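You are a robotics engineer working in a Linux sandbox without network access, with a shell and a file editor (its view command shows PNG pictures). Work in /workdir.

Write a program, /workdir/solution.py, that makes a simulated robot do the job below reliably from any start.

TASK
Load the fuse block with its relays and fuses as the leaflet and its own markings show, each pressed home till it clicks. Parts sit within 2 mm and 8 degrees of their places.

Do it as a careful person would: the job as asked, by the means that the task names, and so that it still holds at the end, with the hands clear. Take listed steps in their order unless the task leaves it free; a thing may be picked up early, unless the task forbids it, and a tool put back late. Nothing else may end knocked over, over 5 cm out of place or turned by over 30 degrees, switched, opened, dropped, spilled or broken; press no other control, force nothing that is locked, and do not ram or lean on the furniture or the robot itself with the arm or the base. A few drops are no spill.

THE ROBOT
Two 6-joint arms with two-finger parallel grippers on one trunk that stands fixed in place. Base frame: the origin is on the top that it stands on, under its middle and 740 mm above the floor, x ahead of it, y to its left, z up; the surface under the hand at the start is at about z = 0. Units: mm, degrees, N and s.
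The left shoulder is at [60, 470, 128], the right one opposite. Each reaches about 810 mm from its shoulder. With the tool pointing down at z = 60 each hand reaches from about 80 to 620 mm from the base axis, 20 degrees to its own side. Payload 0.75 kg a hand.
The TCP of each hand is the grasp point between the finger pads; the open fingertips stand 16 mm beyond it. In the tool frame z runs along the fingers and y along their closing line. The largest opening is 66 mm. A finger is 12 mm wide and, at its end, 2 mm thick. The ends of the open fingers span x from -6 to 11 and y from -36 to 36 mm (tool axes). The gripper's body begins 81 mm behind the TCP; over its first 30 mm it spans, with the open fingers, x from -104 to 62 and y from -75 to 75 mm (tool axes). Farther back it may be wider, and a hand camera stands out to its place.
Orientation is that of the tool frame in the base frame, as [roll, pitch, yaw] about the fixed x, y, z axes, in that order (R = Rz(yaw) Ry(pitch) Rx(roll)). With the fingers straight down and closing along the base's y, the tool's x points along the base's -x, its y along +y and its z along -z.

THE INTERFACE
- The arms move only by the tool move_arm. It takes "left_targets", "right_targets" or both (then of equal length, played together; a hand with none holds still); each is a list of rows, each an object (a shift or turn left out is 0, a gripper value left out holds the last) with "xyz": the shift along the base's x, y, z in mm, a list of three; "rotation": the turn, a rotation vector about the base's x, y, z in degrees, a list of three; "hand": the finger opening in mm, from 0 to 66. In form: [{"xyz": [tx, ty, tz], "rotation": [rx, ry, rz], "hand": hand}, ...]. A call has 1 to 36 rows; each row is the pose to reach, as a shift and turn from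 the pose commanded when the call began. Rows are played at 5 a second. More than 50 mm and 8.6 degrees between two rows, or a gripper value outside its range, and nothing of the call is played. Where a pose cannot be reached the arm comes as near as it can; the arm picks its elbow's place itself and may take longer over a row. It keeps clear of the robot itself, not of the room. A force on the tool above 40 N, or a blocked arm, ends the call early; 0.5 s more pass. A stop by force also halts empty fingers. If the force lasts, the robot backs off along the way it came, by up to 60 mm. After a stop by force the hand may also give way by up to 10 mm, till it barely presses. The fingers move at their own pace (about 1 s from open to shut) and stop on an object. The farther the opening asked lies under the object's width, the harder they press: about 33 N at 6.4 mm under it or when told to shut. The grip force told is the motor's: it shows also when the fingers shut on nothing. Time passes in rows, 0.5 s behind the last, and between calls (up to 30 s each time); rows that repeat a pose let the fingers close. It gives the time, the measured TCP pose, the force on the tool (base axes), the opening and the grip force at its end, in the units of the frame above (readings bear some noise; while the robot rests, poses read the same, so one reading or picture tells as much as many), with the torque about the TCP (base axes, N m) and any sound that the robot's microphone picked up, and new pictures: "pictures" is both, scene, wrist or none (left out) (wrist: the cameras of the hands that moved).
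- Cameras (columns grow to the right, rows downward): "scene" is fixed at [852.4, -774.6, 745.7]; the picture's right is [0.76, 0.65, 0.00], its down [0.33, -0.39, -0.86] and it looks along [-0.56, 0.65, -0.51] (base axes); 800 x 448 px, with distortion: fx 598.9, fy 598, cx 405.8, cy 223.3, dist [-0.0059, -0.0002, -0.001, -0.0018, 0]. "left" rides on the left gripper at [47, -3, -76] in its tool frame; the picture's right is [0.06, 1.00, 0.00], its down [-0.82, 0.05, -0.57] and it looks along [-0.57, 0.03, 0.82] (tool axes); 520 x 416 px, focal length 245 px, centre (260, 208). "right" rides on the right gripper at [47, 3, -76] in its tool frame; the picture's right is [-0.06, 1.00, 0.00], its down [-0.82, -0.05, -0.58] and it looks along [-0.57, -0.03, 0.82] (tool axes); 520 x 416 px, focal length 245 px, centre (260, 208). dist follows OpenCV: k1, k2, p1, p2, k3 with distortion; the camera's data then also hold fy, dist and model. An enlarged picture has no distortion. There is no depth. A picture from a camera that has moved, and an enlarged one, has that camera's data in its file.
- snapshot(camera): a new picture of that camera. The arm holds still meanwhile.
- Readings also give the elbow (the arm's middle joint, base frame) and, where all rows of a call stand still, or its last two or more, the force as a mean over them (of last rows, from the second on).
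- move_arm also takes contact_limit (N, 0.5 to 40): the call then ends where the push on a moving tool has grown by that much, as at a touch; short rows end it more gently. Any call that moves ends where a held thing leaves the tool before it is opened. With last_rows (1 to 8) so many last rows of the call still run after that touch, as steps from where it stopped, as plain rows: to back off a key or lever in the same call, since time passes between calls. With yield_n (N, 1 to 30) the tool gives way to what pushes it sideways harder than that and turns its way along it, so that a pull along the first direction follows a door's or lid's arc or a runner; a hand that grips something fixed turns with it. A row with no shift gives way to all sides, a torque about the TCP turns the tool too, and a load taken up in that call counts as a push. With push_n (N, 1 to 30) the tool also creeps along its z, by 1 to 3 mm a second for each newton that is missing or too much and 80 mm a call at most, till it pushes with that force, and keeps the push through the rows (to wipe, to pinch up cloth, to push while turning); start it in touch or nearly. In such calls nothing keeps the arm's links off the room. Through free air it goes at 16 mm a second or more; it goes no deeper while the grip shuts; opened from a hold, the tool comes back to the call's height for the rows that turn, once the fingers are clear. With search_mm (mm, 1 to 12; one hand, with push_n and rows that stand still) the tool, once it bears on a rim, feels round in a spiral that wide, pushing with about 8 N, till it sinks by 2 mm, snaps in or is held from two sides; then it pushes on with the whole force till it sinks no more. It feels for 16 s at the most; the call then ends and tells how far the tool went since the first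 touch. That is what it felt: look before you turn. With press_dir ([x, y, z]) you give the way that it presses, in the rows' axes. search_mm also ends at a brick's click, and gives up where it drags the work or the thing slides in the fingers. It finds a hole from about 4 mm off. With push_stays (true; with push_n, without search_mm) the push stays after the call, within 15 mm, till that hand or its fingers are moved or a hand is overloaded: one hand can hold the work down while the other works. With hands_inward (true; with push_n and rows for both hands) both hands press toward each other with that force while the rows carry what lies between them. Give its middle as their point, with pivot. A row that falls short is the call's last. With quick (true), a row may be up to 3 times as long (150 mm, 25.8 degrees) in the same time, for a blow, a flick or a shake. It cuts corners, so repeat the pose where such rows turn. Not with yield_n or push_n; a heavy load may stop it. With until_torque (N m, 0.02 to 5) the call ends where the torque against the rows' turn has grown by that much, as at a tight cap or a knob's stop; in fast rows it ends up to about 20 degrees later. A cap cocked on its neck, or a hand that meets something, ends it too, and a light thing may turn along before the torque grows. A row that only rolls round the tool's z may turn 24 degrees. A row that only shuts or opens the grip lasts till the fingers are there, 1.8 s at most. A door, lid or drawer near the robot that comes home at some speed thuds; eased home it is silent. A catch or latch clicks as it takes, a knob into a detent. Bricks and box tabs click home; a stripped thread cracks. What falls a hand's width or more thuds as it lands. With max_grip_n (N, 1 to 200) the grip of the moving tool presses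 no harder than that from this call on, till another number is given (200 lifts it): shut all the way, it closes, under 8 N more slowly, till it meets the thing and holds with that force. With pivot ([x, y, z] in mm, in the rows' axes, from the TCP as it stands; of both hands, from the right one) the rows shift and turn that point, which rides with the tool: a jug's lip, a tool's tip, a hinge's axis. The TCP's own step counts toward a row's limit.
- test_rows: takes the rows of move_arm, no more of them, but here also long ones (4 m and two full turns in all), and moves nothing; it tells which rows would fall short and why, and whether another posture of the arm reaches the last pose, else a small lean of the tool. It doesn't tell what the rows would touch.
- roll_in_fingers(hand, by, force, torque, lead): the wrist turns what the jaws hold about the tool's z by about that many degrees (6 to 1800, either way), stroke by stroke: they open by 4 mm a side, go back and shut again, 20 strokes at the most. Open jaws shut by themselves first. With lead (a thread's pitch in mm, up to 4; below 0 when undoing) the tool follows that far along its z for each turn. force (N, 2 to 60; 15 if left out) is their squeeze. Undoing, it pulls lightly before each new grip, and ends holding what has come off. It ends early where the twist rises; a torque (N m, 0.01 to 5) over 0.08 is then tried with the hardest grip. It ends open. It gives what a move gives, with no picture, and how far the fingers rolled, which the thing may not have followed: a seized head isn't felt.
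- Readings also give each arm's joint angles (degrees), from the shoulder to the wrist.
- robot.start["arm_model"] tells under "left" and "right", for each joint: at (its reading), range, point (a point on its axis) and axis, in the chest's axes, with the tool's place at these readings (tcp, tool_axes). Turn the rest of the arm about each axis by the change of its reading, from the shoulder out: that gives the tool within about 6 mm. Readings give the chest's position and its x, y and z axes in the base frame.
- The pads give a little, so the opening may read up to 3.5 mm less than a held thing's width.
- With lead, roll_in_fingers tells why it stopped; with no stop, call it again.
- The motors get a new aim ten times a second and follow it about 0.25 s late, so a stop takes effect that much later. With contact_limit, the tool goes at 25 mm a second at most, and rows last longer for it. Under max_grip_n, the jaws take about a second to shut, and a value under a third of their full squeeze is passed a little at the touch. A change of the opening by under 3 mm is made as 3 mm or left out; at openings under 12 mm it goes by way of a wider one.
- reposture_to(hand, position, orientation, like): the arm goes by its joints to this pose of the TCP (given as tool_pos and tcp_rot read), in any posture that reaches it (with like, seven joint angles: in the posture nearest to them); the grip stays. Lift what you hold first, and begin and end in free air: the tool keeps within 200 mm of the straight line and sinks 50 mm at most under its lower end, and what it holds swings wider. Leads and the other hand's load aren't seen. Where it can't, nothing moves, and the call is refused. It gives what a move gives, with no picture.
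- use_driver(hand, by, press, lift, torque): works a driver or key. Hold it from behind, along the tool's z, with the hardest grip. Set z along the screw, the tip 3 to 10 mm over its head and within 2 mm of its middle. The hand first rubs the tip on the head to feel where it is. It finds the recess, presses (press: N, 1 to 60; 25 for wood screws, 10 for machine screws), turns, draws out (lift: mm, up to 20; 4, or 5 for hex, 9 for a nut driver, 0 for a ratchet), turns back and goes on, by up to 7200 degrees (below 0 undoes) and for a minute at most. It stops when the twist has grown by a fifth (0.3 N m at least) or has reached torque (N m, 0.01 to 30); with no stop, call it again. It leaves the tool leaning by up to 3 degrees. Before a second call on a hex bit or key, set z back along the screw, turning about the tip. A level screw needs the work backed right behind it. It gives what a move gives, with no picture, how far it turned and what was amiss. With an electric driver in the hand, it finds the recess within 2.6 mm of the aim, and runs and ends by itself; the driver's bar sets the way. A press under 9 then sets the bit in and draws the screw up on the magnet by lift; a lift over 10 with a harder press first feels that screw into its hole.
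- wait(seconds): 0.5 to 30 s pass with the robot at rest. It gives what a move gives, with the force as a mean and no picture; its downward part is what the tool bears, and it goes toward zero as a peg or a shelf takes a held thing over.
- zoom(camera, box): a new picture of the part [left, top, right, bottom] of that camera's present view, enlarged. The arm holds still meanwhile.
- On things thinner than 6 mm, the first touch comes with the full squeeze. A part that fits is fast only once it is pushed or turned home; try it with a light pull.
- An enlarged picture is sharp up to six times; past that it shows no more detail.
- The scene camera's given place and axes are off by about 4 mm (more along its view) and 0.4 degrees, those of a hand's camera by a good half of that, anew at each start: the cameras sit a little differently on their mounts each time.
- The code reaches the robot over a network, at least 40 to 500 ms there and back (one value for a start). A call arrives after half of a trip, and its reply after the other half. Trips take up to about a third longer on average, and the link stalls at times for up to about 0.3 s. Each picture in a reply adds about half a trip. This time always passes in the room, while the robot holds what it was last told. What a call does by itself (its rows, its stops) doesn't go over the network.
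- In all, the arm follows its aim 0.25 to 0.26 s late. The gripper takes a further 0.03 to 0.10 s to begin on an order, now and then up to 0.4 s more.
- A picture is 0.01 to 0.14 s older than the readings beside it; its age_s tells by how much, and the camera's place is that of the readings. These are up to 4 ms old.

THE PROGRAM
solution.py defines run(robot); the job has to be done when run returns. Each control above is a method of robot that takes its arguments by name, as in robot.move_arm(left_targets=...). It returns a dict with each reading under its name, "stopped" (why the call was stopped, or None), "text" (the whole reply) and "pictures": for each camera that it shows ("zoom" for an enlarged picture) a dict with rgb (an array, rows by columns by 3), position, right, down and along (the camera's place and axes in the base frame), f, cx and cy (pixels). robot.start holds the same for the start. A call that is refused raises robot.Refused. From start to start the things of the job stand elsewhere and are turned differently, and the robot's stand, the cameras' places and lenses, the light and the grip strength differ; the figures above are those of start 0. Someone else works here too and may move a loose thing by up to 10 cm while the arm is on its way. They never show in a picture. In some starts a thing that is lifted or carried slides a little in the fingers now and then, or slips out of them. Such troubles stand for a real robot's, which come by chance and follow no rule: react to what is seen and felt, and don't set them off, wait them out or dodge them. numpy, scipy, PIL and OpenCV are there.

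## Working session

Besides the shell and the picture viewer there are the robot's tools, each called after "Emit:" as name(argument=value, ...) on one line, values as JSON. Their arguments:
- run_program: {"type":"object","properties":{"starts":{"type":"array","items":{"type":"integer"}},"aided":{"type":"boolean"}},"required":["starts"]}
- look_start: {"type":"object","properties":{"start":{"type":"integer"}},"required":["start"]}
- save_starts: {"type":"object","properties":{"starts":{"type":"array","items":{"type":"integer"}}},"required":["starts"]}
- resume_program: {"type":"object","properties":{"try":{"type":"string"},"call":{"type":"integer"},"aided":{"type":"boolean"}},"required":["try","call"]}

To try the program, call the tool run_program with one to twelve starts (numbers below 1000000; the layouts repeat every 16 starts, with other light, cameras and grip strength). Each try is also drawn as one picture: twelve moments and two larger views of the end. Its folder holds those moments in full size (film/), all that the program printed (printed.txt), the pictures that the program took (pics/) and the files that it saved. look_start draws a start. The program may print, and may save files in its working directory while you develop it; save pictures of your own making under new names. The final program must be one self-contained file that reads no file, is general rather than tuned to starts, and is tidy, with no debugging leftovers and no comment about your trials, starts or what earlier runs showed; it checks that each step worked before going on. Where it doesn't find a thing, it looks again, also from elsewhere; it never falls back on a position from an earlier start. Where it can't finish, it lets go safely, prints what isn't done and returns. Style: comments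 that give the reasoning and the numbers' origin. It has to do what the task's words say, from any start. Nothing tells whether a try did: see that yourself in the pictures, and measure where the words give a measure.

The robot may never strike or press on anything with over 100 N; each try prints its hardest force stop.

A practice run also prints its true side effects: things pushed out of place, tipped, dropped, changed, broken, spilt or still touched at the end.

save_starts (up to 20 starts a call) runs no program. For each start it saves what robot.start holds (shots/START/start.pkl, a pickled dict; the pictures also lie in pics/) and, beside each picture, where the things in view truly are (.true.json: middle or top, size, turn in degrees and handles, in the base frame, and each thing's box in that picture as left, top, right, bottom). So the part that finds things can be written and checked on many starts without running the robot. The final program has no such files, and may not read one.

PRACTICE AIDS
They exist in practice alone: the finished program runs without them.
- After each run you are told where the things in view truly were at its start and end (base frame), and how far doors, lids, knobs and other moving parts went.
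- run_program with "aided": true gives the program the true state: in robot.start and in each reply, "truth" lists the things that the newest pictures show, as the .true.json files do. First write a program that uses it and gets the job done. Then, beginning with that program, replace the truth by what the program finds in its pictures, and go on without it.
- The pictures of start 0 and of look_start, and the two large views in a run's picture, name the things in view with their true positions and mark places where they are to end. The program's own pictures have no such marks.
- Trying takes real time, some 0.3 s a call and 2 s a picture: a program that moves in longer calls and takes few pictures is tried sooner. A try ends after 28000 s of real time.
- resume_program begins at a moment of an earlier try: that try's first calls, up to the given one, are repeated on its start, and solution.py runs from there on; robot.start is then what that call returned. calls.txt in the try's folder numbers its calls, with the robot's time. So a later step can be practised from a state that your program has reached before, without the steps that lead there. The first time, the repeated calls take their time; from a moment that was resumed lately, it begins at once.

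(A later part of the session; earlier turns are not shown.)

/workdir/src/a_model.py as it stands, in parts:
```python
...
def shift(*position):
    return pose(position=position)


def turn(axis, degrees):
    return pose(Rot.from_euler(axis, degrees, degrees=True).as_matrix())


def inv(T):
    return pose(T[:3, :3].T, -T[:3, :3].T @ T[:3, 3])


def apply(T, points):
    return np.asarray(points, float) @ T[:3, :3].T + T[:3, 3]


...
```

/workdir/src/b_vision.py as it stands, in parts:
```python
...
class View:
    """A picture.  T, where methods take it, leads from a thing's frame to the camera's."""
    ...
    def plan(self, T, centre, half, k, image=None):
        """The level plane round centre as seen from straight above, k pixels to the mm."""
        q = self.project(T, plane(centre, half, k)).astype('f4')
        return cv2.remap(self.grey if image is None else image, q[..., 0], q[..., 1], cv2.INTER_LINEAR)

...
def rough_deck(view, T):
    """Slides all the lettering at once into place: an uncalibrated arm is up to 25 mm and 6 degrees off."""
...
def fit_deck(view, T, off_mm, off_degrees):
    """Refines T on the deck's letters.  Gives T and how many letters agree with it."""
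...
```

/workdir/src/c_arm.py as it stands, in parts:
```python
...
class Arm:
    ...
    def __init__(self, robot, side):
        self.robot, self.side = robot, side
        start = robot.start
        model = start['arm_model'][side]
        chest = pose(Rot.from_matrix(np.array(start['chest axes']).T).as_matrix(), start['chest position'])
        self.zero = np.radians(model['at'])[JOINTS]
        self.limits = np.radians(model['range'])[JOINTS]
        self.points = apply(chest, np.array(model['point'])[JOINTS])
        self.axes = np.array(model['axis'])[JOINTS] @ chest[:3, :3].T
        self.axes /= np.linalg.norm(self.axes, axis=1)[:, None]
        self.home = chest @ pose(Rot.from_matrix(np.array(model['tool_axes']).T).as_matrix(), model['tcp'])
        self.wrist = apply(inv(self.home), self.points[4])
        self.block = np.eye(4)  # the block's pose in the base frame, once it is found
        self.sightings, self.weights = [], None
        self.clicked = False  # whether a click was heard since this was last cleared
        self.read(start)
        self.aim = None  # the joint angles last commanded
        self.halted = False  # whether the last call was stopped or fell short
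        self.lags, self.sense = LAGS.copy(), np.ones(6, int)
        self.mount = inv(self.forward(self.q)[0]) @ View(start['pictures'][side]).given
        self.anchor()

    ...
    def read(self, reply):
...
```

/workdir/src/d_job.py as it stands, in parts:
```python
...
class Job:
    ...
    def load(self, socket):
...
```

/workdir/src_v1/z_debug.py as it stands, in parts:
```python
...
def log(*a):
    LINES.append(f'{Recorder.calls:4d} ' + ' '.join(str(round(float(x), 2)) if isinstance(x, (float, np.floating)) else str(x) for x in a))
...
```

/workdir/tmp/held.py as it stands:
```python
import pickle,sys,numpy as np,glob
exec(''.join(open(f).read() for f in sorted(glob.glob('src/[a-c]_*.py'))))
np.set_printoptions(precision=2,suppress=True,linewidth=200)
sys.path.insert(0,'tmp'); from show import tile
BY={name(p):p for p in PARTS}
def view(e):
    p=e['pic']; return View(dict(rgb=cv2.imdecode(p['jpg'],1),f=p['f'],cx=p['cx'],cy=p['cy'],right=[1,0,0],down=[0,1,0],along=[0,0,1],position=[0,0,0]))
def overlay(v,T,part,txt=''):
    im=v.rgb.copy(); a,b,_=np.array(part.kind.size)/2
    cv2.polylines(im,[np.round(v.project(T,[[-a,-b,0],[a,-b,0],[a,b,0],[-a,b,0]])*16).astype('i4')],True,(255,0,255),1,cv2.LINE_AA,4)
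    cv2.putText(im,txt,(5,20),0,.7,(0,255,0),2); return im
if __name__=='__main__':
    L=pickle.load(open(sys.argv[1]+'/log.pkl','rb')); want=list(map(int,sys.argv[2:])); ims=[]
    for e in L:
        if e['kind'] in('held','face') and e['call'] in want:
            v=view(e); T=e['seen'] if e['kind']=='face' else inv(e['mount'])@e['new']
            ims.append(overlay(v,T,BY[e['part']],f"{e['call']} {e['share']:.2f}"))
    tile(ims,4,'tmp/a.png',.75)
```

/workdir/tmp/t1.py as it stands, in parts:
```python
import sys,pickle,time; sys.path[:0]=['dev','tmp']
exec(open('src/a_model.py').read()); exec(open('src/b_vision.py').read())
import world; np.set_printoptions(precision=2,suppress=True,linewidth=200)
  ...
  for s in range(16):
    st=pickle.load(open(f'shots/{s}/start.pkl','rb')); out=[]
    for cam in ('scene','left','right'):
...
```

```bash
cd /workdir && grep -v stock runs/016_start29/log.txt | head -14 | cut -c1-250; sed -n '/== blue cube/,+4p' runs/016_start29/log.txt | cut -c1-200; grep -n '!' runs/016_start29/log.txt | cut -c1-200 | head; cat tmp/calls.py; python - <<'E'
import pickle,numpy as np
np.set_printoptions(precision=2,suppress=True,linewidth=200)
for run in ('016_start29','016_start22'):
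    L=pickle.load(open(f'runs/{run}/log.pkl','rb'))
    n=0
    for e in L:
        if e['kind']=='move' and e['side']=='right':
            print(e['call'],e['miss'],np.degrees(e['lags']).ravel()); n+=1
            if n>12: break
    for e in L:
        if e['kind'] in('move_arm','reposture_to') and e['call']<95 and ('right_targets' in e['args'] or e['args'].get('hand')=='right'):
            print(e['call'],e['kind'],len(e['args'].get('right_targets',[])),[l for l in e['r']['text'].split('\n') if not l.startswith(('left_','right_','chest'))], e['r']['right_joint angles'])
E
```

```text
   6 confirm 45
   8   deck 37 [0.19 7.47 2.17] [-2.12  3.16 -2.4 ]
  10   deck 42 [-0.19 -0.15  0.01] [-0.05  0.05 -0.03]
  16   deck 30 [ 2.78 10.9  -2.42] [-0.62 -0.08  1.49]
  18   deck 34 [-0.57  0.12 -0.33] [0.02 0.01 0.02]
  19   move miss [-0.43  0.36 -6.86] [ 0.06 -0.45 -0.68  0.02  0.79  0.05] [0 0 1 0 1 0]
  22   test every row is in reach
  22 == grey cube relay PUMP left 28
  25   part 0.93 [-279.62   70.47   40.36] [ 0.26 -0.01  0.28]
  25   grip miss [ 2.11  0.94 36.74]
  27   part 0.93 [-280.11   70.37   40.72] [0.31 0.13 0.28]
  27   grip miss [ 0.41  0.78 24.69]
  29   part 0.93 [-280.15   70.19   40.5 ] [0.32 0.22 0.36]
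  29   grip miss [0.52 2.2  1.23]
  91 == blue cube relay MAIN right 32
  92   move miss [ 2.67  4.78 -8.52] [ 0.61 -1.25  0.94 -0.27 -0.92  0.72] [1 1 0 1 1 1]
  93   move miss [-0.98  1.73  4.78] [ 0.1  -0.15  1.17  0.17 -0.86  0.38] [1 0 1 1 0 0]
  94   part 0.91 [-223.43   21.63   38.88] [0.26 0.31 0.01]
  94   grip miss [-0.22  0.59 41.1 ]
47:  47   ! stopped in row 1 (left hand): it sank and bears again, or is held from two sides [reset] ['the left tool went since the first touch: [-0.2, 0.7, -4.0]'] [-1.06  1.04  7.3 ] 26.8
52:  52   !  ['heard: snap'] [-8.69 -4.87 19.6 ] 26.8
76:  79   ! stopped in row 1 (left hand): it sank and bears again, or is held from two sides [reset] ['the left tool went since the first touch: [0.3, -0.9, -3.0]'] [-1.66 -1.54 -5.9 ] 26.8
81:  84   !  ['heard: snap'] [-7.11 -2.83 24.2 ] 26.8
165: 156   ! stopped in row 1 (left hand): it sank and bears again, or is held from two sides [reset] ['the left tool went since the first touch: [-0.2, 0.5, -4.4]'] [ 1.16 -0.94 -7.4 ] 14.4
170: 161   !  ['heard: snap'] [-7.52 -2.92 19.8 ] 14.4
192: 188   ! stopped in row 1 (left hand): it sank and bears again, or is held from two sides [reset] ['the left tool went since the first touch: [0.2, 0.2, -5.5]'] [-0.86 -1.47 -4.2 ] 14.4
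197: 193   !  ['heard: snap'] [-3.36 -1.47 23.3 ] 14.4
219: 220   ! stopped in row 1 (left hand): it sank and bears again, or is held from two sides [reset] ['the left tool went since the first touch: [0.4, -0.7, -4.4]'] [-4.81 -2.72 -7.2 ] 14.4
224: 225   !  ['heard: snap'] [-4.71 -2.92 24.  ] 14.4
import pickle,sys,numpy as np
np.set_printoptions(precision=1,suppress=True,linewidth=200)
L=pickle.load(open(sys.argv[1]+'/log.pkl','rb')); a,b=int(sys.argv[2]),int(sys.argv[3])
for e in L:
    if 'r' in e and 'call' in e and a<=e['call']<=b and e['kind'] not in('snapshot','zoom'):
        k=e['args']; side='left' if 'left_targets' in k else 'right'; rows=k.get(side+'_targets',[]); r=e['r']
        print(e['call'],e['kind'],side,'n',len(rows),'last',np.array(rows[-1]['xyz']) if rows else '', 'hand',rows[0].get('hand') if rows else '',{x:y for x,y in k.items() if 'targets' not in x},'t',r['t'],'pos',np.array(r[side+'_tool_pos']),'F',np.array(r[side+'_ft_force']),'gap',r[side+'_finger_gap'],(r['stopped'] or '')[:60], [l for l in r['text'].split('\n') if l.startswith('heard')])
4 [-0.8 -3.  -0.4] [-0.2  -2.4  -0.85 -0.2  -0.2  -0.15  0.2   0.    0.    0.2   0.2   0.15]
7 [-1.14 -0.75 -0.07] [ 0.06 -2.02 -0.85 -0.2  -0.2   0.01  0.2   0.   -0.18  0.2   0.17  0.15]
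9 [-0.74  0.52 -1.05] [ 0.06 -2.02 -0.88 -0.2  -0.11 -0.02  0.14  0.02 -0.18  0.13  0.17  0.15]
11 [-3.14  1.04 -1.47] [ 0.06 -2.21 -0.88 -0.07 -0.15 -0.12  0.07  0.02 -0.07  0.13  0.17  0.15]
14 [ 0.31  1.76 -0.41] [-0.17 -2.58 -0.88 -0.07 -0.15 -0.21  0.07  0.02  0.03  0.11  0.31  0.15]
92 [ 2.67  4.78 -8.52] [-0.17 -2.91 -0.88 -0.07 -0.15 -0.21  0.18  0.02  0.1   0.11  0.36  0.3 ]
93 [-0.98  1.73  4.78] [-0.17 -2.91 -0.62 -0.07 -0.15 -0.21  0.44 -0.2   0.1  -0.03  0.1   0.56]
95 [-1.62  0.99 -7.05] [-0.17 -2.91 -0.62 -0.07 -0.4  -0.01  0.49 -0.2   0.36  0.06  0.1   0.56]
97 [-3.23  1.96  7.03] [-0.17 -2.91 -0.62 -0.07 -0.66  0.15  0.49 -0.42  0.46  0.12  0.1   0.56]
99 [-3.46  2.43  7.14] [-0.17 -3.03 -0.62 -0.07 -0.78  0.32  0.49 -0.42  0.46  0.19  0.1   0.56]
101 [-3.75  3.16  8.73] [-0.17 -3.07 -0.62 -0.07 -0.78  0.32  0.49 -0.42  0.46  0.19  0.1   0.56]
103 [-3.07  2.47  6.82] [-0.17 -3.07 -0.62 -0.07 -0.78  0.32  0.49 -0.42  0.46  0.19  0.1   0.56]
105 [-3.18  2.12  8.03] [-0.17 -3.15 -0.62 -0.07 -0.78  0.32  0.49 -0.42  0.46  0.19  0.1   0.56]
2 reposture_to 0 ['t: 1.7'] [36.1, -9.6, 0.0, 75.9, -0.2, 114.3, 36.0]
4 move_arm 10 ['t: 8.4', "right joints allow a turn about the tool's z of: [140.0, -200.0]"] [26.3, -25.3, 0.0, 108.7, -0.3, 97.3, 26.4]
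7 move_arm 20 ['t: 15.2', "right joints allow a turn about the tool's z of: [210.0, -130.0]"] [49.3, 9.7, 0.0, 90.0, 0.1, 80.2, -43.0]
9 move_arm 6 ['t: 18.1', "right joints allow a turn about the tool's z of: [220.0, -130.0]"] [49.7, 8.4, 0.0, 99.1, -4.0, 73.6, -44.3]
11 move_arm 10 ['t: 21.8', "right joints allow a turn about the tool's z of: [240.0, -100.0]"] [24.6, -8.8, 0.0, 116.1, -3.5, 73.5, -69.5]
14 move_arm 10 ['t: 25.3', "right joints allow a turn about the tool's z of: [240.0, -110.0]"] [29.6, -25.9, 0.0, 109.4, -3.5, 97.4, -64.5]
92 move_arm 21 ['t: 142.9', "right joints allow a turn about the tool's z of: [210.0, -130.0]"] [59.0, 44.9, 0.0, 51.5, 17.0, 59.7, -41.7]
93 move_arm 4 ['t: 144.3', "right joints allow a turn about the tool's z of: [210.0, -130.0]"] [59.5, 45.0, 0.0, 54.7, 17.6, 55.3, -43.3]
4 [-0.5 -2.  -0.5] [-0.2  -2.4  -0.85 -0.2  -0.2  -0.15  0.2   0.    0.    0.2   0.2   0.15]
7 [-1.32 -0.79 -0.23] [-0.2  -2.04 -0.85 -0.2  -0.2  -0.15  0.42  0.   -0.18  0.18  0.27  0.41]
9 [ 0.03 -0.67 -0.68] [-0.2  -2.04 -0.91 -0.11 -0.04 -0.21  0.26  0.04 -0.18  0.18  0.27  0.41]
11 [ 1.47  1.29 -0.22] [-0.23 -2.04 -0.91 -0.11 -0.11 -0.26  0.26  0.04 -0.17  0.17  0.27  0.41]
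14 [-0.17  0.48  0.19] [-0.05 -2.32 -0.91 -0.1  -0.11 -0.03  0.26  0.04 -0.05  0.17  0.17  0.41]
83 [-0.15  1.12 -5.98] [-0.05 -2.27 -0.91 -0.1  -0.11 -0.03  0.3   0.04 -0.05  0.17  0.25  0.48]
84 [-0.12  0.95  1.21] [-0.05 -2.27 -0.66 -0.1  -0.11 -0.03  0.33 -0.18 -0.05  0.26 -0.01  0.42]
86 [-0.52  2.97 -4.21] [-0.05 -2.48 -0.66 -0.1  -0.37  0.12  0.33 -0.18  0.21  0.31 -0.01  0.42]
88 [-0.32  2.92 -5.64] [-0.05 -2.48 -0.66 -0.1  -0.62  0.12  0.33 -0.4   0.46  0.29 -0.01  0.42]
90 [-1.59  1.17 -2.47] [-0.05 -2.7  -0.66 -0.1  -0.78  0.12  0.45 -0.4   0.46  0.29 -0.01  0.42]
92 [-2.64 -0.2  -1.11] [-0.05 -2.92 -0.66 -0.1  -0.78  0.12  0.43 -0.4   0.46  0.29 -0.01  0.57]
94 [-2.23  0.14 -0.86] [-0.05 -2.92 -0.66 -0.1  -0.78  0.38  0.43 -0.46  0.46  0.15 -0.01  0.57]
96 [-1.5   3.61  2.95] [-0.05 -3.14 -0.66 -0.17 -0.78  0.38  0.43 -0.46  0.46  0.15 -0.01  0.61]
2 reposture_to 0 ['t: 2.1'] [7.5, -4.6, 0.0, 82.1, 0.2, 103.3, 7.3]
4 move_arm 10 ['t: 9.3', "right joints allow a turn about the tool's z of: [150.0, -200.0]"] [25.8, -25.3, 0.0, 108.7, 0.5, 97.0, 25.4]
7 move_arm 19 ['t: 16.7', "right joints allow a turn about the tool's z of: [210.0, -130.0]"] [46.4, 3.7, 0.0, 97.9, -0.2, 78.3, -38.9]
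9 move_arm 6 ['t: 20.1', "right joints allow a turn about the tool's z of: [210.0, -130.0]"] [44.1, 3.8, 0.0, 104.3, 2.6, 71.8, -39.8]
11 move_arm 10 ['t: 24.4', "right joints allow a turn about the tool's z of: [240.0, -100.0]"] [16.6, -14.8, 0.0, 120.9, 2.4, 73.8, -67.4]
14 move_arm 10 ['t: 28.9', "right joints allow a turn about the tool's z of: [230.0, -110.0]"] [27.3, -24.1, 0.0, 107.1, 2.6, 96.7, -56.9]
83 move_arm 20 ['t: 148.4', "right joints allow a turn about the tool's z of: [200.0, -140.0]"] [55.0, 45.1, 0.0, 47.5, 15.1, 67.4, -31.8]
84 move_arm 4 ['t: 150.1', "right joints allow a turn about the tool's z of: [200.0, -140.0]"] [55.0, 45.3, 0.0, 51.6, 15.6, 62.8, -33.5]
86 move_arm 5 ['t: 152.6', "right joints allow a turn about the tool's z of: [200.0, -140.0]"] [54.6, 46.6, 0.0, 52.2, 15.8, 61.1, -33.1]
88 move_arm 3 ['t: 154.7', "right joints allow a turn about the tool's z of: [200.0, -140.0]"] [54.7, 46.6, 0.0, 52.6, 15.8, 60.5, -33.7]
90 move_arm 4 ['t: 157.0', "right joints allow a turn about the tool's z of: [200.0, -140.0]"] [55.0, 46.1, 0.0, 52.9, 15.5, 60.2, -33.5]
92 move_arm 6 ['t: 159.7', "right joints allow a turn about the tool's z of: [210.0, -140.0]"] [55.0, 47.3, 0.0, 55.2, 16.5, 56.7, -34.6]
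94 move_arm 3 ['t: 161.8', "right joints allow a turn about the tool's z of: [210.0, -140.0]"] [54.9, 47.3, 0.0, 55.2, 16.5, 56.9, -34.4]
```

```bash
cd /workdir && cat tmp/held2.py; python tmp/held2.py 016_start21:41,45 016_start22:41,45 016_start23:161,165
```

```text
exec(open('tmp/held.py').read().split("if __name__")[0])
ims=[]
for spec in sys.argv[1:]:
    run,calls=spec.split(':'); want=list(map(int,calls.split(',')))
    L=pickle.load(open('runs/'+run+'/log.pkl','rb'))
    for e in L:
        if e['kind'] in('held','face') and e['call'] in want:
            v=view(e); T=e['seen'] if e['kind']=='face' else inv(e['mount'])@e['new']
            v.rgb=(255*(v.rgb/255.)**.7).astype('u1')
            ims.append(overlay(v,T,BY[e['part']],f"{run} {e['call']} {e['share']:.2f}"))
tile(ims,4,'tmp/a.png',.7)
```

View /workdir/tmp/a.png

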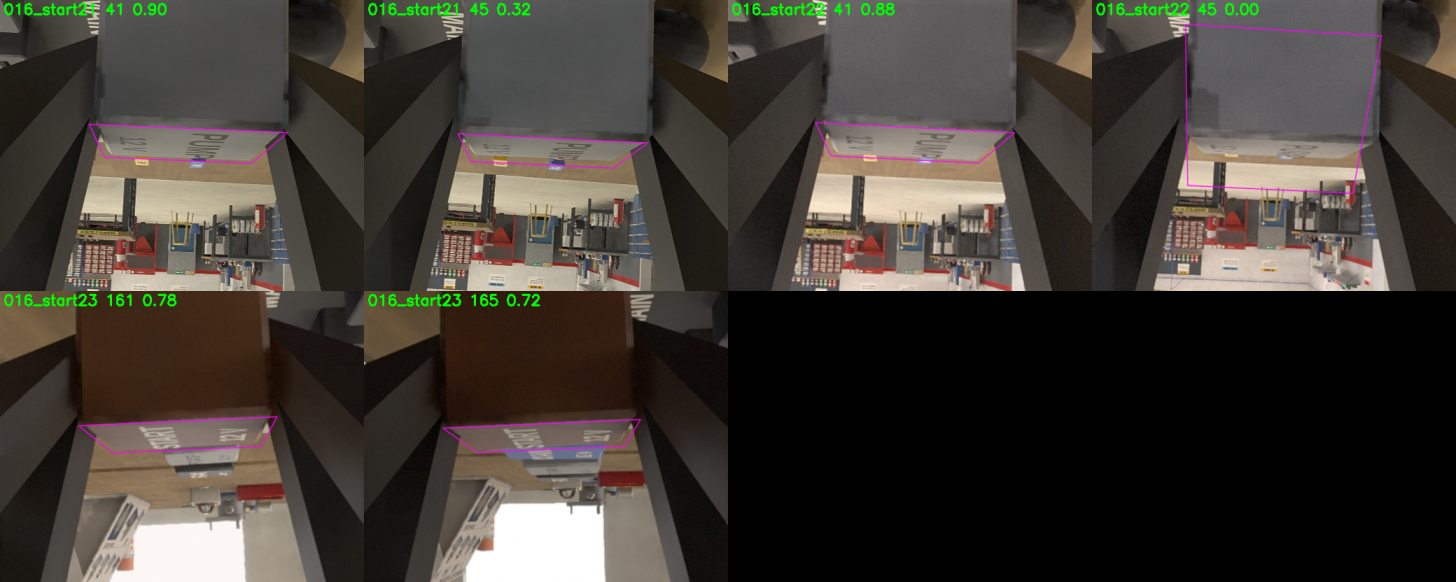

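```bash
cd /workdir && ls shots/0 shots/0/pics; python - <<'E'
import json
print(json.dumps(json.load(open('shots/0/pics/000_scene.true.json')))[:1500])
E
for r in runs/015* runs/016*; do echo -n "$r: "; grep == $r/log.txt | awk '{printf "%s:%s%s ", $(NF-2), substr($(NF-1),1,1), $NF}'; echo; done
```

```text
shots/0:
pics
start.pkl

shots/0/pics:
000_left.json
000_left.png
000_left.true.json
000_right.json
000_right.png
000_right.true.json
000_scene.json
000_scene.png
000_scene.true.json
{"time_s": 0.0, "things": [{"name": "black cube relay", "centre": [127.0, -294.0, 22.0], "size": [28.0, 28.0, 37.0], "yaw": 89.0, "tilt": 0, "foot_top_z": [3.0, 40.0], "box": [262, 320, 285, 345]}, {"name": "grey cube relay", "centre": [77.0, -292.0, 22.0], "size": [28.0, 28.0, 37.0], "yaw": 89.0, "tilt": 0, "foot_top_z": [3.0, 40.0], "box": [245, 309, 268, 333]}, {"name": "blue cube relay", "centre": [128.0, -240.0, 22.0], "size": [28.0, 28.0, 37.0], "yaw": 89.0, "tilt": 0, "foot_top_z": [3.0, 40.0], "box": [286, 307, 308, 329]}, {"name": "brown cube relay", "centre": [78.0, -238.0, 22.0], "size": [28.0, 28.0, 37.0], "yaw": 89.0, "tilt": 0, "foot_top_z": [3.0, 40.0], "box": [269, 296, 290, 318]}, {"name": "white micro relay", "centre": [178.0, -241.0, 22.0], "size": [23.0, 16.0, 37.0], "yaw": 89.0, "tilt": 0, "foot_top_z": [3.0, 40.0], "box": [307, 320, 322, 340]}, {"name": "green micro relay", "centre": [227.0, -296.0, 22.0], "size": [23.0, 16.0, 37.0], "yaw": 89.0, "tilt": 0, "foot_top_z": [3.0, 40.0], "box": [301, 347, 317, 368]}, {"name": "black micro relay", "centre": [177.0, -295.0, 22.0], "size": [23.0, 16.0, 37.0], "yaw": 89.0, "tilt": 0, "foot_top_z": [3.0, 40.0], "box": [283, 335, 299, 355]}, {"name": "red maxi fuse", "centre": [124.0, 207.0, 20.0], "size": [29.0, 9.0, 33.0],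 "yaw": 89.0, "tilt": 0, "foot_top_z": [3.0, 36.0], "box": [435, 219, 446, 232]}, {"name": "orange maxi fuse", "centre": [84.0, 208.0, 20.0], "size": [29.0, 9.0, 33.0], "yaw": 89.0, "tilt": 0, 
runs/015_start0: START:r0 MAIN:r0 FAN:r0 WIPE:r0 FOG:r0 HORN:r0 50:l6 60:l0 40:l0 20:l0 30:l16 40:l8 20:l2 50:l0 60:l0 30:l0 
runs/015_start5: PUMP:l42 FAN:l26 FOG:l26 HORN:l14 WIPE:l40 50:r2 60:r0 40:r0 20:r0 30:r0 40:r0 20:r0 50:r0 60:r-5 30:r0 
runs/016_start16: START:r0 MAIN:r0 PUMP:r0 FAN:r0 WIPE:r0 FOG:r0 HORN:r0 50:l0 60:l0 40:l0 20:l0 30:l12 40:l4 20:l0 50:l0 60:l0 30:l0 
runs/016_start17: START:r8 MAIN:r0 PUMP:r0 FAN:r0 WIPE:r0 FOG:r0 HORN:r0 50:l0 60:l0 40:l0 20:l0 30:l4 40:l0 20:l0 50:l0 60:l0 30:l0 
runs/016_start19: START:r0 MAIN:r0 PUMP:r0 FAN:r0 WIPE:r0 FOG:r0 HORN:r0 50:l0 60:l0 40:l0 20:l0 30:l16 40:l10 20:l4 50:l0 60:l0 30:l0 
runs/016_start21: PUMP:l44 FAN:l26 MAIN:r22 START:r30 WIPE:r30 FOG:l26 HORN:l14 50:r0 60:r0 40:r0 20:r0 30:r0 40:r0 20:r0 50:r0 60:r0 30:r0 
runs/016_start22: PUMP:l46 FAN:l28 MAIN:r24 START:r32 WIPE:r32 FOG:l28 HORN:l16 50:r0 60:r0 40:r0 20:r0 30:r0 40:r0 20:r0 50:r0 60:r0 30:r0 
runs/016_start23: PUMP:l26 FAN:l10 MAIN:l44 START:r46 WIPE:l26 FOG:l14 HORN:l0 50:r0 60:r0 40:r0 20:r0 30:r0 40:r0 20:r0 50:r0 60:r0 30:r0 
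runs/016_start26: START:l24 MAIN:l8 PUMP:l0 FAN:l0 WIPE:l0 FOG:l0 HORN:l0 50:r0 60:r0 40:r0 20:r0 30:r0 40:r0 20:r0 50:r0 60:r-15 30:r0 
runs/016_start27: START:l20 MAIN:l4 PUMP:l0 FAN:l0 WIPE:l0 FOG:l0 HORN:l0 50:r0 60:r0 40:r0 20:r0 30:r0 40:r0 20:r0 50:r0 60:r0 30:r0 
runs/016_start28: START:l22 MAIN:l4 PUMP:l0 FAN:l0 WIPE:l0 FOG:l0 HORN:l0 50:r0 60:r0 40:r0 20:r0 30:r0 40:r0 20:r0 50:r0 60:r-5 30:r0 
runs/016_start29: PUMP:l28 FAN:l12 MAIN:r32 START:r42 WIPE:l28 FOG:l16 HORN:l2 50:r0 60:r0 40:r0 20:r0 30:r0 40:r0 20:r0 50:r0 60:r0 30:r0 
runs/016_start30: START:l26 MAIN:l10 PUMP:l0 FAN:l0 WIPE:l0 FOG:l0 HORN:l0 50:r0 60:r0 40:r0 20:r0 30:r0 40:r0 20:r0 50:r0 60:r-10 30:r-10 
runs/016_start31: START:r6 MAIN:r0 PUMP:r0 FAN:r0 WIPE:r0 FOG:r0 HORN:r0 50:l0 60:l0 40:l0 20:l0 30:l2 40:l0 20:l0 50:l0 60:l0 30:l0 
```

```bash
cd /workdir && python tmp/calls.py runs/016_start22 516 525; ls runs/016_start22/pics | tail -6; ls runs/016_start22/film; grep -h SLID runs/016*/log.txt | cut -c1-100
```

```text
517 move_arm right n 3 last [0. 0. 0.] hand 0.0 {} t 817.7 pos [ 269.5 -418.2   40.4] F [-1.9  0.4  2.6] gap 10.8  []
518 move_arm right n 5 last [ 3.8  2.2 27.5] hand None {} t 819.6 pos [ 269.  -417.4   60.3] F [ 0.2  0.7 -3.8] gap 10.8  []
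519 move_arm right n 4 last [-2.8  0.8 59.4] hand None {} t 821.4 pos [ 267.3 -415.   119.6] F [ 0.9 -0.7 -2.5] gap 0.0 stopped in row 4 (right hand): the held thing left the tool; []
520 reposture_to right n 0 last  hand  {'hand': 'right', 'position': [267.299672226357, -414.9997806489543, 119.60012045271112], 'like': [12.714358027325952, -23.58352083136093, 0.0, 134.6142371790063, 2.4006068540242085, 69.13158795347448, -70.78244596503464], 'orientation': [179.09997298177282, 2.100080131814191, -97.40000332972694]} t 822.5 pos [ 267.3 -415.1  119.5] F [ 0.5 -0.9  0.6] gap 0.0  []
521 move_arm right n 13 last [ 19.9 259.9   4.1] hand None {} t 826.0 pos [ 287.2 -158.   119.4] F [-1.6 -2.5  0.1] gap 0.0  []
524 move_arm right n 3 last [-0.6 -0.2 35. ] hand None {} t 828.6 pos [ 285.5 -157.7  140.6] F [-0.8  0.6 -2.3] gap 0.0  []
525 move_arm right n 15 last [ -30.9 -202.6  107.3] hand None {} t 832.5 pos [ 257.9 -354.6  263. ] F [1.1 0.9 1.2] gap 0.0  []
562_zoom.json
562_zoom.png
568_scene.json
568_scene.png
569_right.json
569_right.png
00_0s.png
01_34s.png
02_80s.png
03_104s.png
04_162s.png
05_194s.png
06_269s.png
07_344s.png
08_495s.png
09_615s.png
10_799s.png
11_833s.png
  74   held 0.91 [ 0.87 -0.19  0.09] [ 0.32  3.61 -0.38] SLID
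  35   held 0.92 [0.04 2.65 2.62] [-0.51  0.96  0.12] SLID
  45   held 0.32 [3.8  0.3  0.45] [ 0.37  0.77 -0.28] SLID
  73   held 0.92 [0.75 0.14 0.62] [-0.45  4.09 -0.23] SLID
 128   held 0.9 [-0.51  0.16  0.67] [-0.59 -4.89  0.34] SLID
 151   held 0.95 [-0.26  0.46  3.4 ] [ 0.21  0.28 -0.15] SLID
 167   held 0.95 [-1.03  0.21  0.5 ] [-0.88 -6.59 -0.01] SLID
 193   held 0.93 [-0.13  0.8  -2.12] [-0.38  0.15 -0.08] SLID
 393   held 0.93 [-0.04  1.62 -2.32] [ 0.12 -1.22  0.22] SLID
  45   held 0 [-5.62  0.01 -3.59] [  0.05 -48.    -0.04] SLID
 155   held 0.93 [-0.21 -0.15  3.26] [ 0.34 -1.85 -0.26] SLID
 184   held 0.96 [-0.51  2.21 -2.65] [-0.12  1.81 -0.24] SLID
 355   held 0.89 [-0.43  3.32  2.33] [0.3  0.34 0.12] SLID
 382   held 0.92 [1.46 3.02 2.36] [ 0.11  4.56 -0.  ] SLID
 441   held 0.94 [-0.11  3.72  2.34] [0.07 0.52 0.05] SLID
 459   held 0.94 [-0.15  2.89 -2.56] [-0.04 -0.76 -0.05] SLID
  48   held 0.94 [0.85 0.02 0.25] [ 0.06  3.28 -0.21] SLID
 304   held 0.91 [-0.39  2.61 -2.54] [0.09 0.88 0.44] SLID
  48   held 0.94 [1.33 0.16 0.8 ] [-0.57  7.8  -0.01] SLID
```

View /workdir/runs/016_start22/film.png

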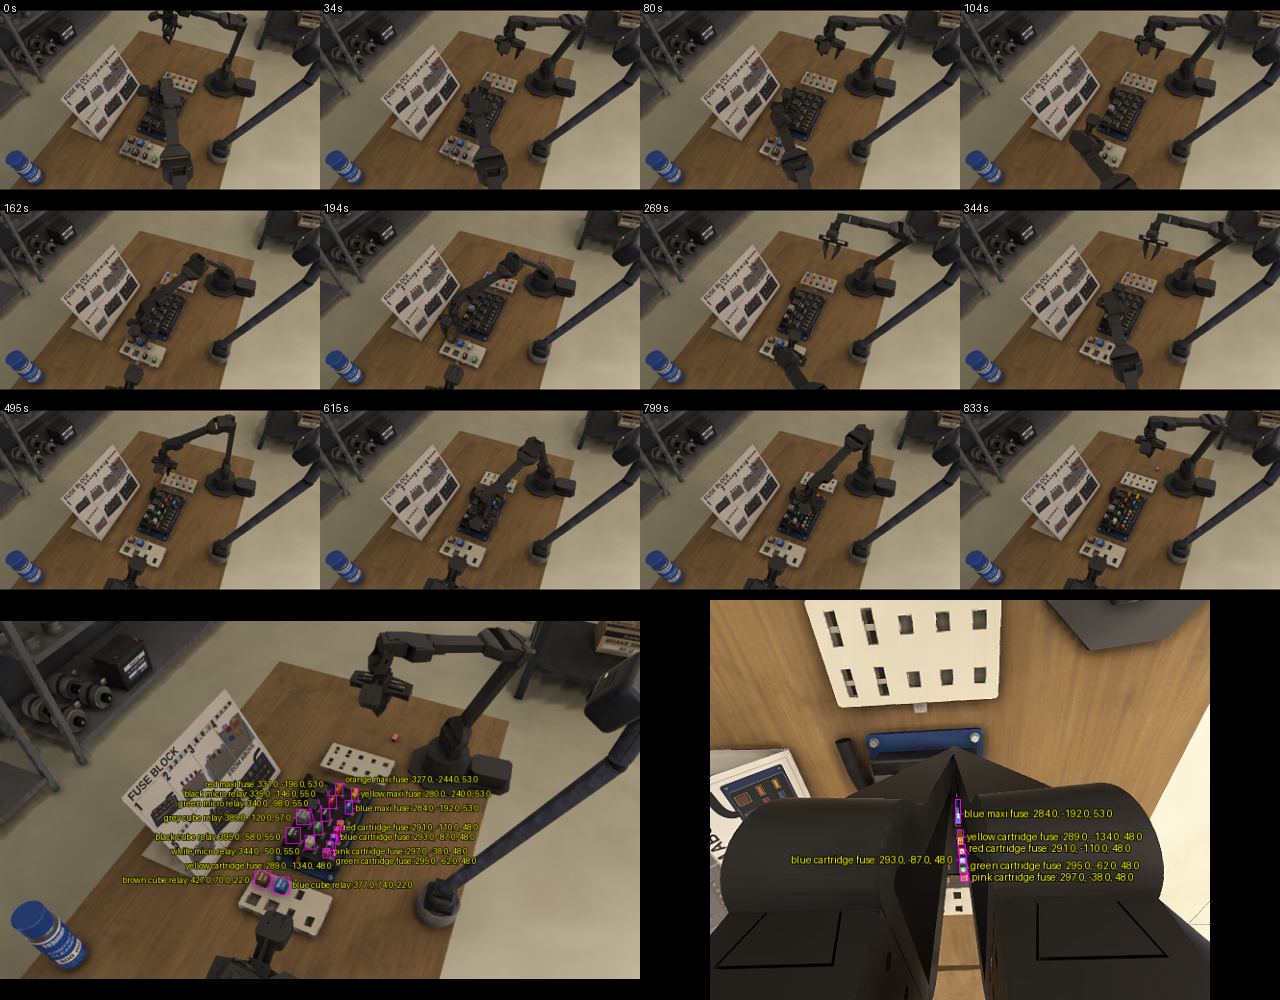

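```bash
cd /workdir && cat > tmp/lay.py <<'E'
import json,pickle,numpy as np,cv2,glob
exec(open('src/a_model.py').read()+open('src/b_vision.py').read())
np.set_printoptions(precision=0,suppress=True,linewidth=200)
ims=[]
for s in range(16):
    th={}
    for f in glob.glob(f'shots/{s}/pics/*.true.json'):
        for t in json.load(open(f))['things']: th[t['name']]=t
    fan=th['black cube relay']; B=shift(*fan['centre'][:2],0)@turn('z',fan['yaw'])@shift(277,-20,0)
    st=pickle.load(open(f'shots/{s}/start.pkl','rb'))
    print(s,B[:2,3],fan['yaw'],'L',apply(inv(B),(60,470,0))[:2],'R',apply(inv(B),(60,-470,0))[:2],[(n,apply(inv(B),t['centre']),t['size']) for n,t in th.items() if 'relay' not in n and 'fuse' not in n.split()[-1]])
    v=View(st['pictures']['scene']); im=v.plan(inv(v.given)@B,(0,0,0),(600,450),.32,v.rgb)[::-1].copy()
    cv2.putText(im,str(s),(5,20),0,.7,(0,255,0),2)
    for y in(470,-470):
        p=apply(inv(B),(60,y,0)); cv2.circle(im,(int((p[0]+600)*.32),int((450-p[1])*.32)),4,(255,0,0),-1)
    ims.append(im[...,::-1])
cv2.imwrite('tmp/a.png',np.vstack([np.hstack(ims[i:i+4]) for i in range(0,16,4)]))
print(st['arm_model']['left']['range'],st['arm_model']['right']['range'])
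E
python tmp/lay.py
```

```text
0 [152. -17.] 89.0 L [486. 100.] R [-454.   84.] []
1 [151.  16.] 87.0 L [449. 115.] R [-490.   66.] []
2 [187. -50.] -89.0 L [-522. -118.] R [ 417. -134.] []
3 [157. -26.] 85.0 L [485. 140.] R [-451.   58.] []
4 [219. -48.] -83.0 L [-534.  -95.] R [ 399. -209.] []
5 [ 325. -154.] -97.0 L [-587. -340.] R [ 345. -225.] []
6 [ 337. -146.] -95.0 L [-590. -330.] R [ 347. -248.] []
7 [ 335. -118.] -92.0 L [-578. -296.] R [ 361. -263.] []
8 [184. -33.] -84.0 L [-513.  -71.] R [ 422. -169.] []
9 [151.   0.] 90.0 L [470.  91.] R [-470.   91.] []
10 [183. -71.] -84.0 L [-550.  -66.] R [ 384. -164.] []
11 [209. -31.] -84.0 L [-513.  -96.] R [ 421. -194.] []
12 [186. -50.] -88.0 L [-524. -107.] R [ 416. -140.] []
13 [ 330. -119.] -88.0 L [-598. -249.] R [ 342. -282.] []
14 [176. -71.] -96.0 L [-526. -172.] R [409. -74.] []
15 [144.  24.] 93.0 L [450.  61.] R [-489.  110.] []
[[-175.0, 175.0], [-104.0, 70.0], [0.0, 0.0], [2.0, 178.0], [-175.0, 175.0], [-105.0, 126.0], [-175.0, 175.0]] [[-175.0, 175.0], [-104.0, 70.0], [0.0, 0.0], [2.0, 178.0], [-175.0, 175.0], [-105.0, 126.0], [-175.0, 175.0]]
```

View /workdir/tmp/a.png

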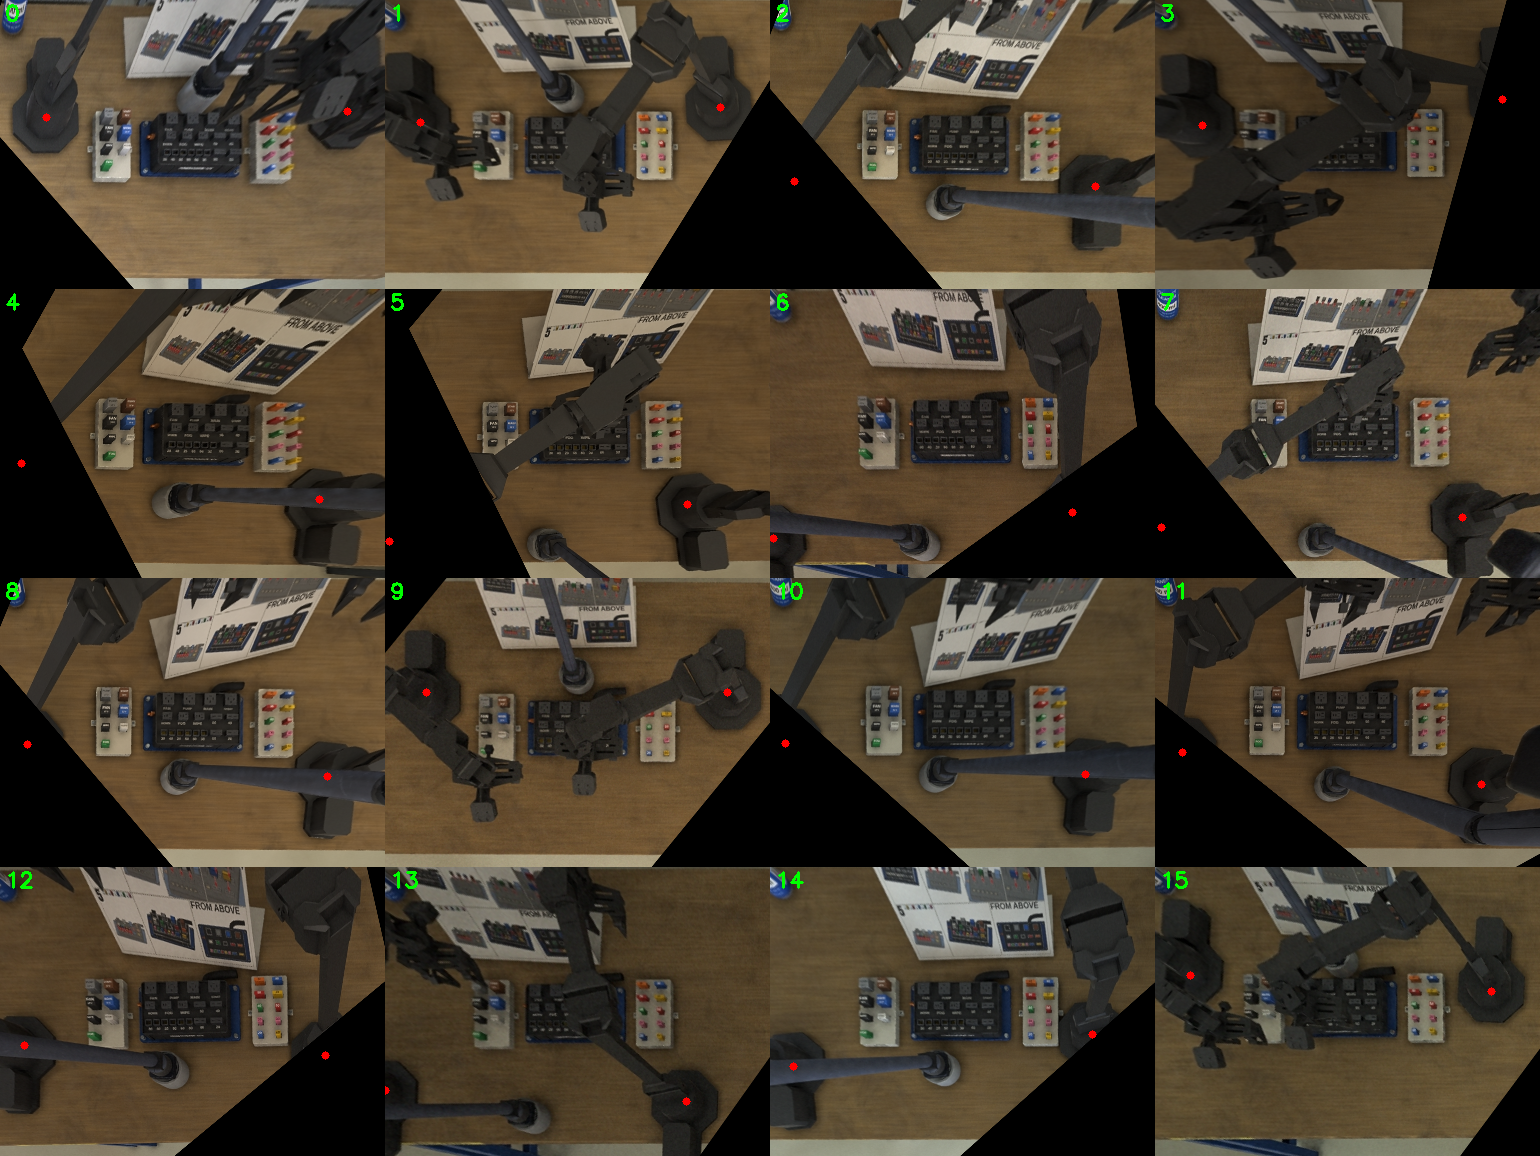

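```bash
cd /workdir && cat > tmp/pk.py <<'E'
import json,pickle,numpy as np,cv2,glob,sys
exec(open('src/a_model.py').read()+open('src/b_vision.py').read())
def pic(f):
    j=json.load(open(f[:-4]+'.json')); return j
run='runs/016_start28'
fs=sorted(glob.glob(run+'/pics/*_right.png'))
print(fs[:6], open(fs[1][:-4]+'.json').read())
def load(f):
    j=json.load(open(f[:-4]+'.json')); j=j.get('camera',j) if isinstance(j.get('camera'),dict) else j
    return j
zs=sorted(glob.glob(run+'/pics/*_zoom.png'))
ims=[cv2.imread(f) for f in (fs[1],fs[2],sorted(glob.glob(run+'/pics/*_left.png'))[1],sorted(glob.glob(run+'/pics/*_left.png'))[2])]
ims=[cv2.resize(i,(780,624)) for i in ims]
cv2.imwrite('tmp/a.png',np.vstack([np.hstack(ims[:2]),np.hstack(ims[2:4])]))
E
python tmp/pk.py
```

```text
['runs/016_start28/pics/000_right.png', 'runs/016_start28/pics/010_right.png', 'runs/016_start28/pics/012_right.png', 'runs/016_start28/pics/307_right.png', 'runs/016_start28/pics/310_right.png', 'runs/016_start28/pics/313_right.png'] {"position": [165.6, -136.3, 239.6], "right": [-0.9998, 0.0203, 0.0033], "down": [0.0185, 0.8189, 0.5736], "along": [0.009, 0.5735, -0.8191], "f": 245.0, "cx": 260.0, "cy": 208.0, "age_s": 0.044}
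```

View /workdir/tmp/a.png

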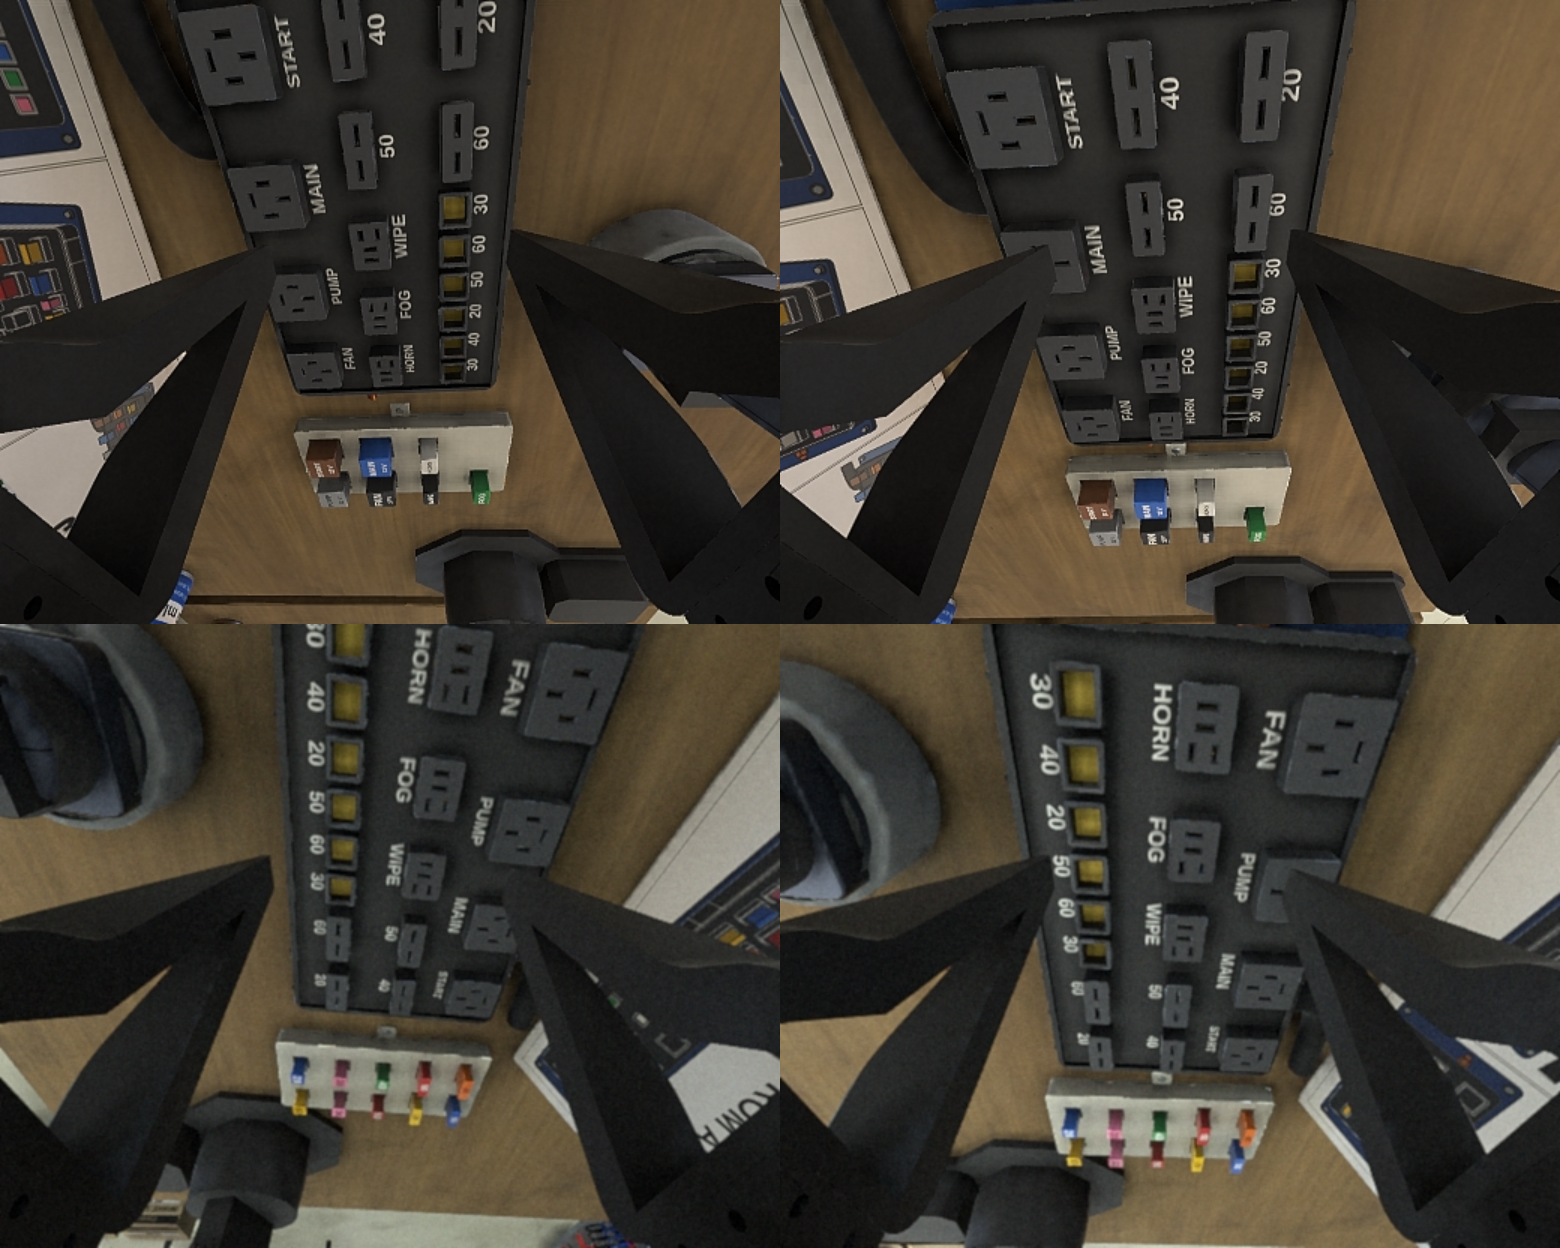

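```bash
cd /workdir && cat > tmp/pk.py <<'E'
import json,pickle,numpy as np,cv2,glob,sys
exec(open('src/a_model.py').read()+open('src/b_vision.py').read())
def load(f):
    j=json.load(open(f[:-4]+'.json')); j['rgb']=cv2.imread(f)[...,::-1].copy(); return View(j)
run='runs/016_start28'
L=pickle.load(open(run+'/log.pkl','rb')); B=[e for e in L if e['kind']=='block'][0]['block']
v=load(run+'/pics/007_zoom.png'); T,n=fit_deck(v,rough_deck(v,inv(v.given)@B),10,1); print(n)
v2=load(run+'/pics/006_zoom.png'); T2=T
def grid(im,c,h,k):
    for u in range(int((c[0]-h[0])//20*20),int(c[0]+h[0]),20):
        x=int((u-c[0]+h[0])*k); cv2.line(im,(x,0),(x,im.shape[0]),(0,255,0) if u%100==0 else (90,140,90),1); 
        if u%40==0: cv2.putText(im,str(u),(x+1,12),0,.35,(255,255,0))
    for w in range(int((c[1]-h[1])//20*20),int(c[1]+h[1]),20):
        y=int((c[1]+h[1]-w)*k); cv2.line(im,(0,y),(im.shape[1],y),(0,255,0) if w%100==0 else (90,140,90),1); cv2.putText(im,str(w),(0,y-1),0,.35,(255,255,0))
    return im
ims=[]
for vv,z in((v,38),(v2,3)):
    c=(0,0,z); h=(330,140); k=2.2
    im=vv.plan(T,c,h,k,vv.rgb)[::-1].copy(); im=(255*(im/255)**.6).astype('u1'); ims.append(grid(im,c,h,k))
cv2.imwrite('tmp/a.png',np.vstack(ims)[...,::-1])
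E
python tmp/pk.py
```

```text
45
```

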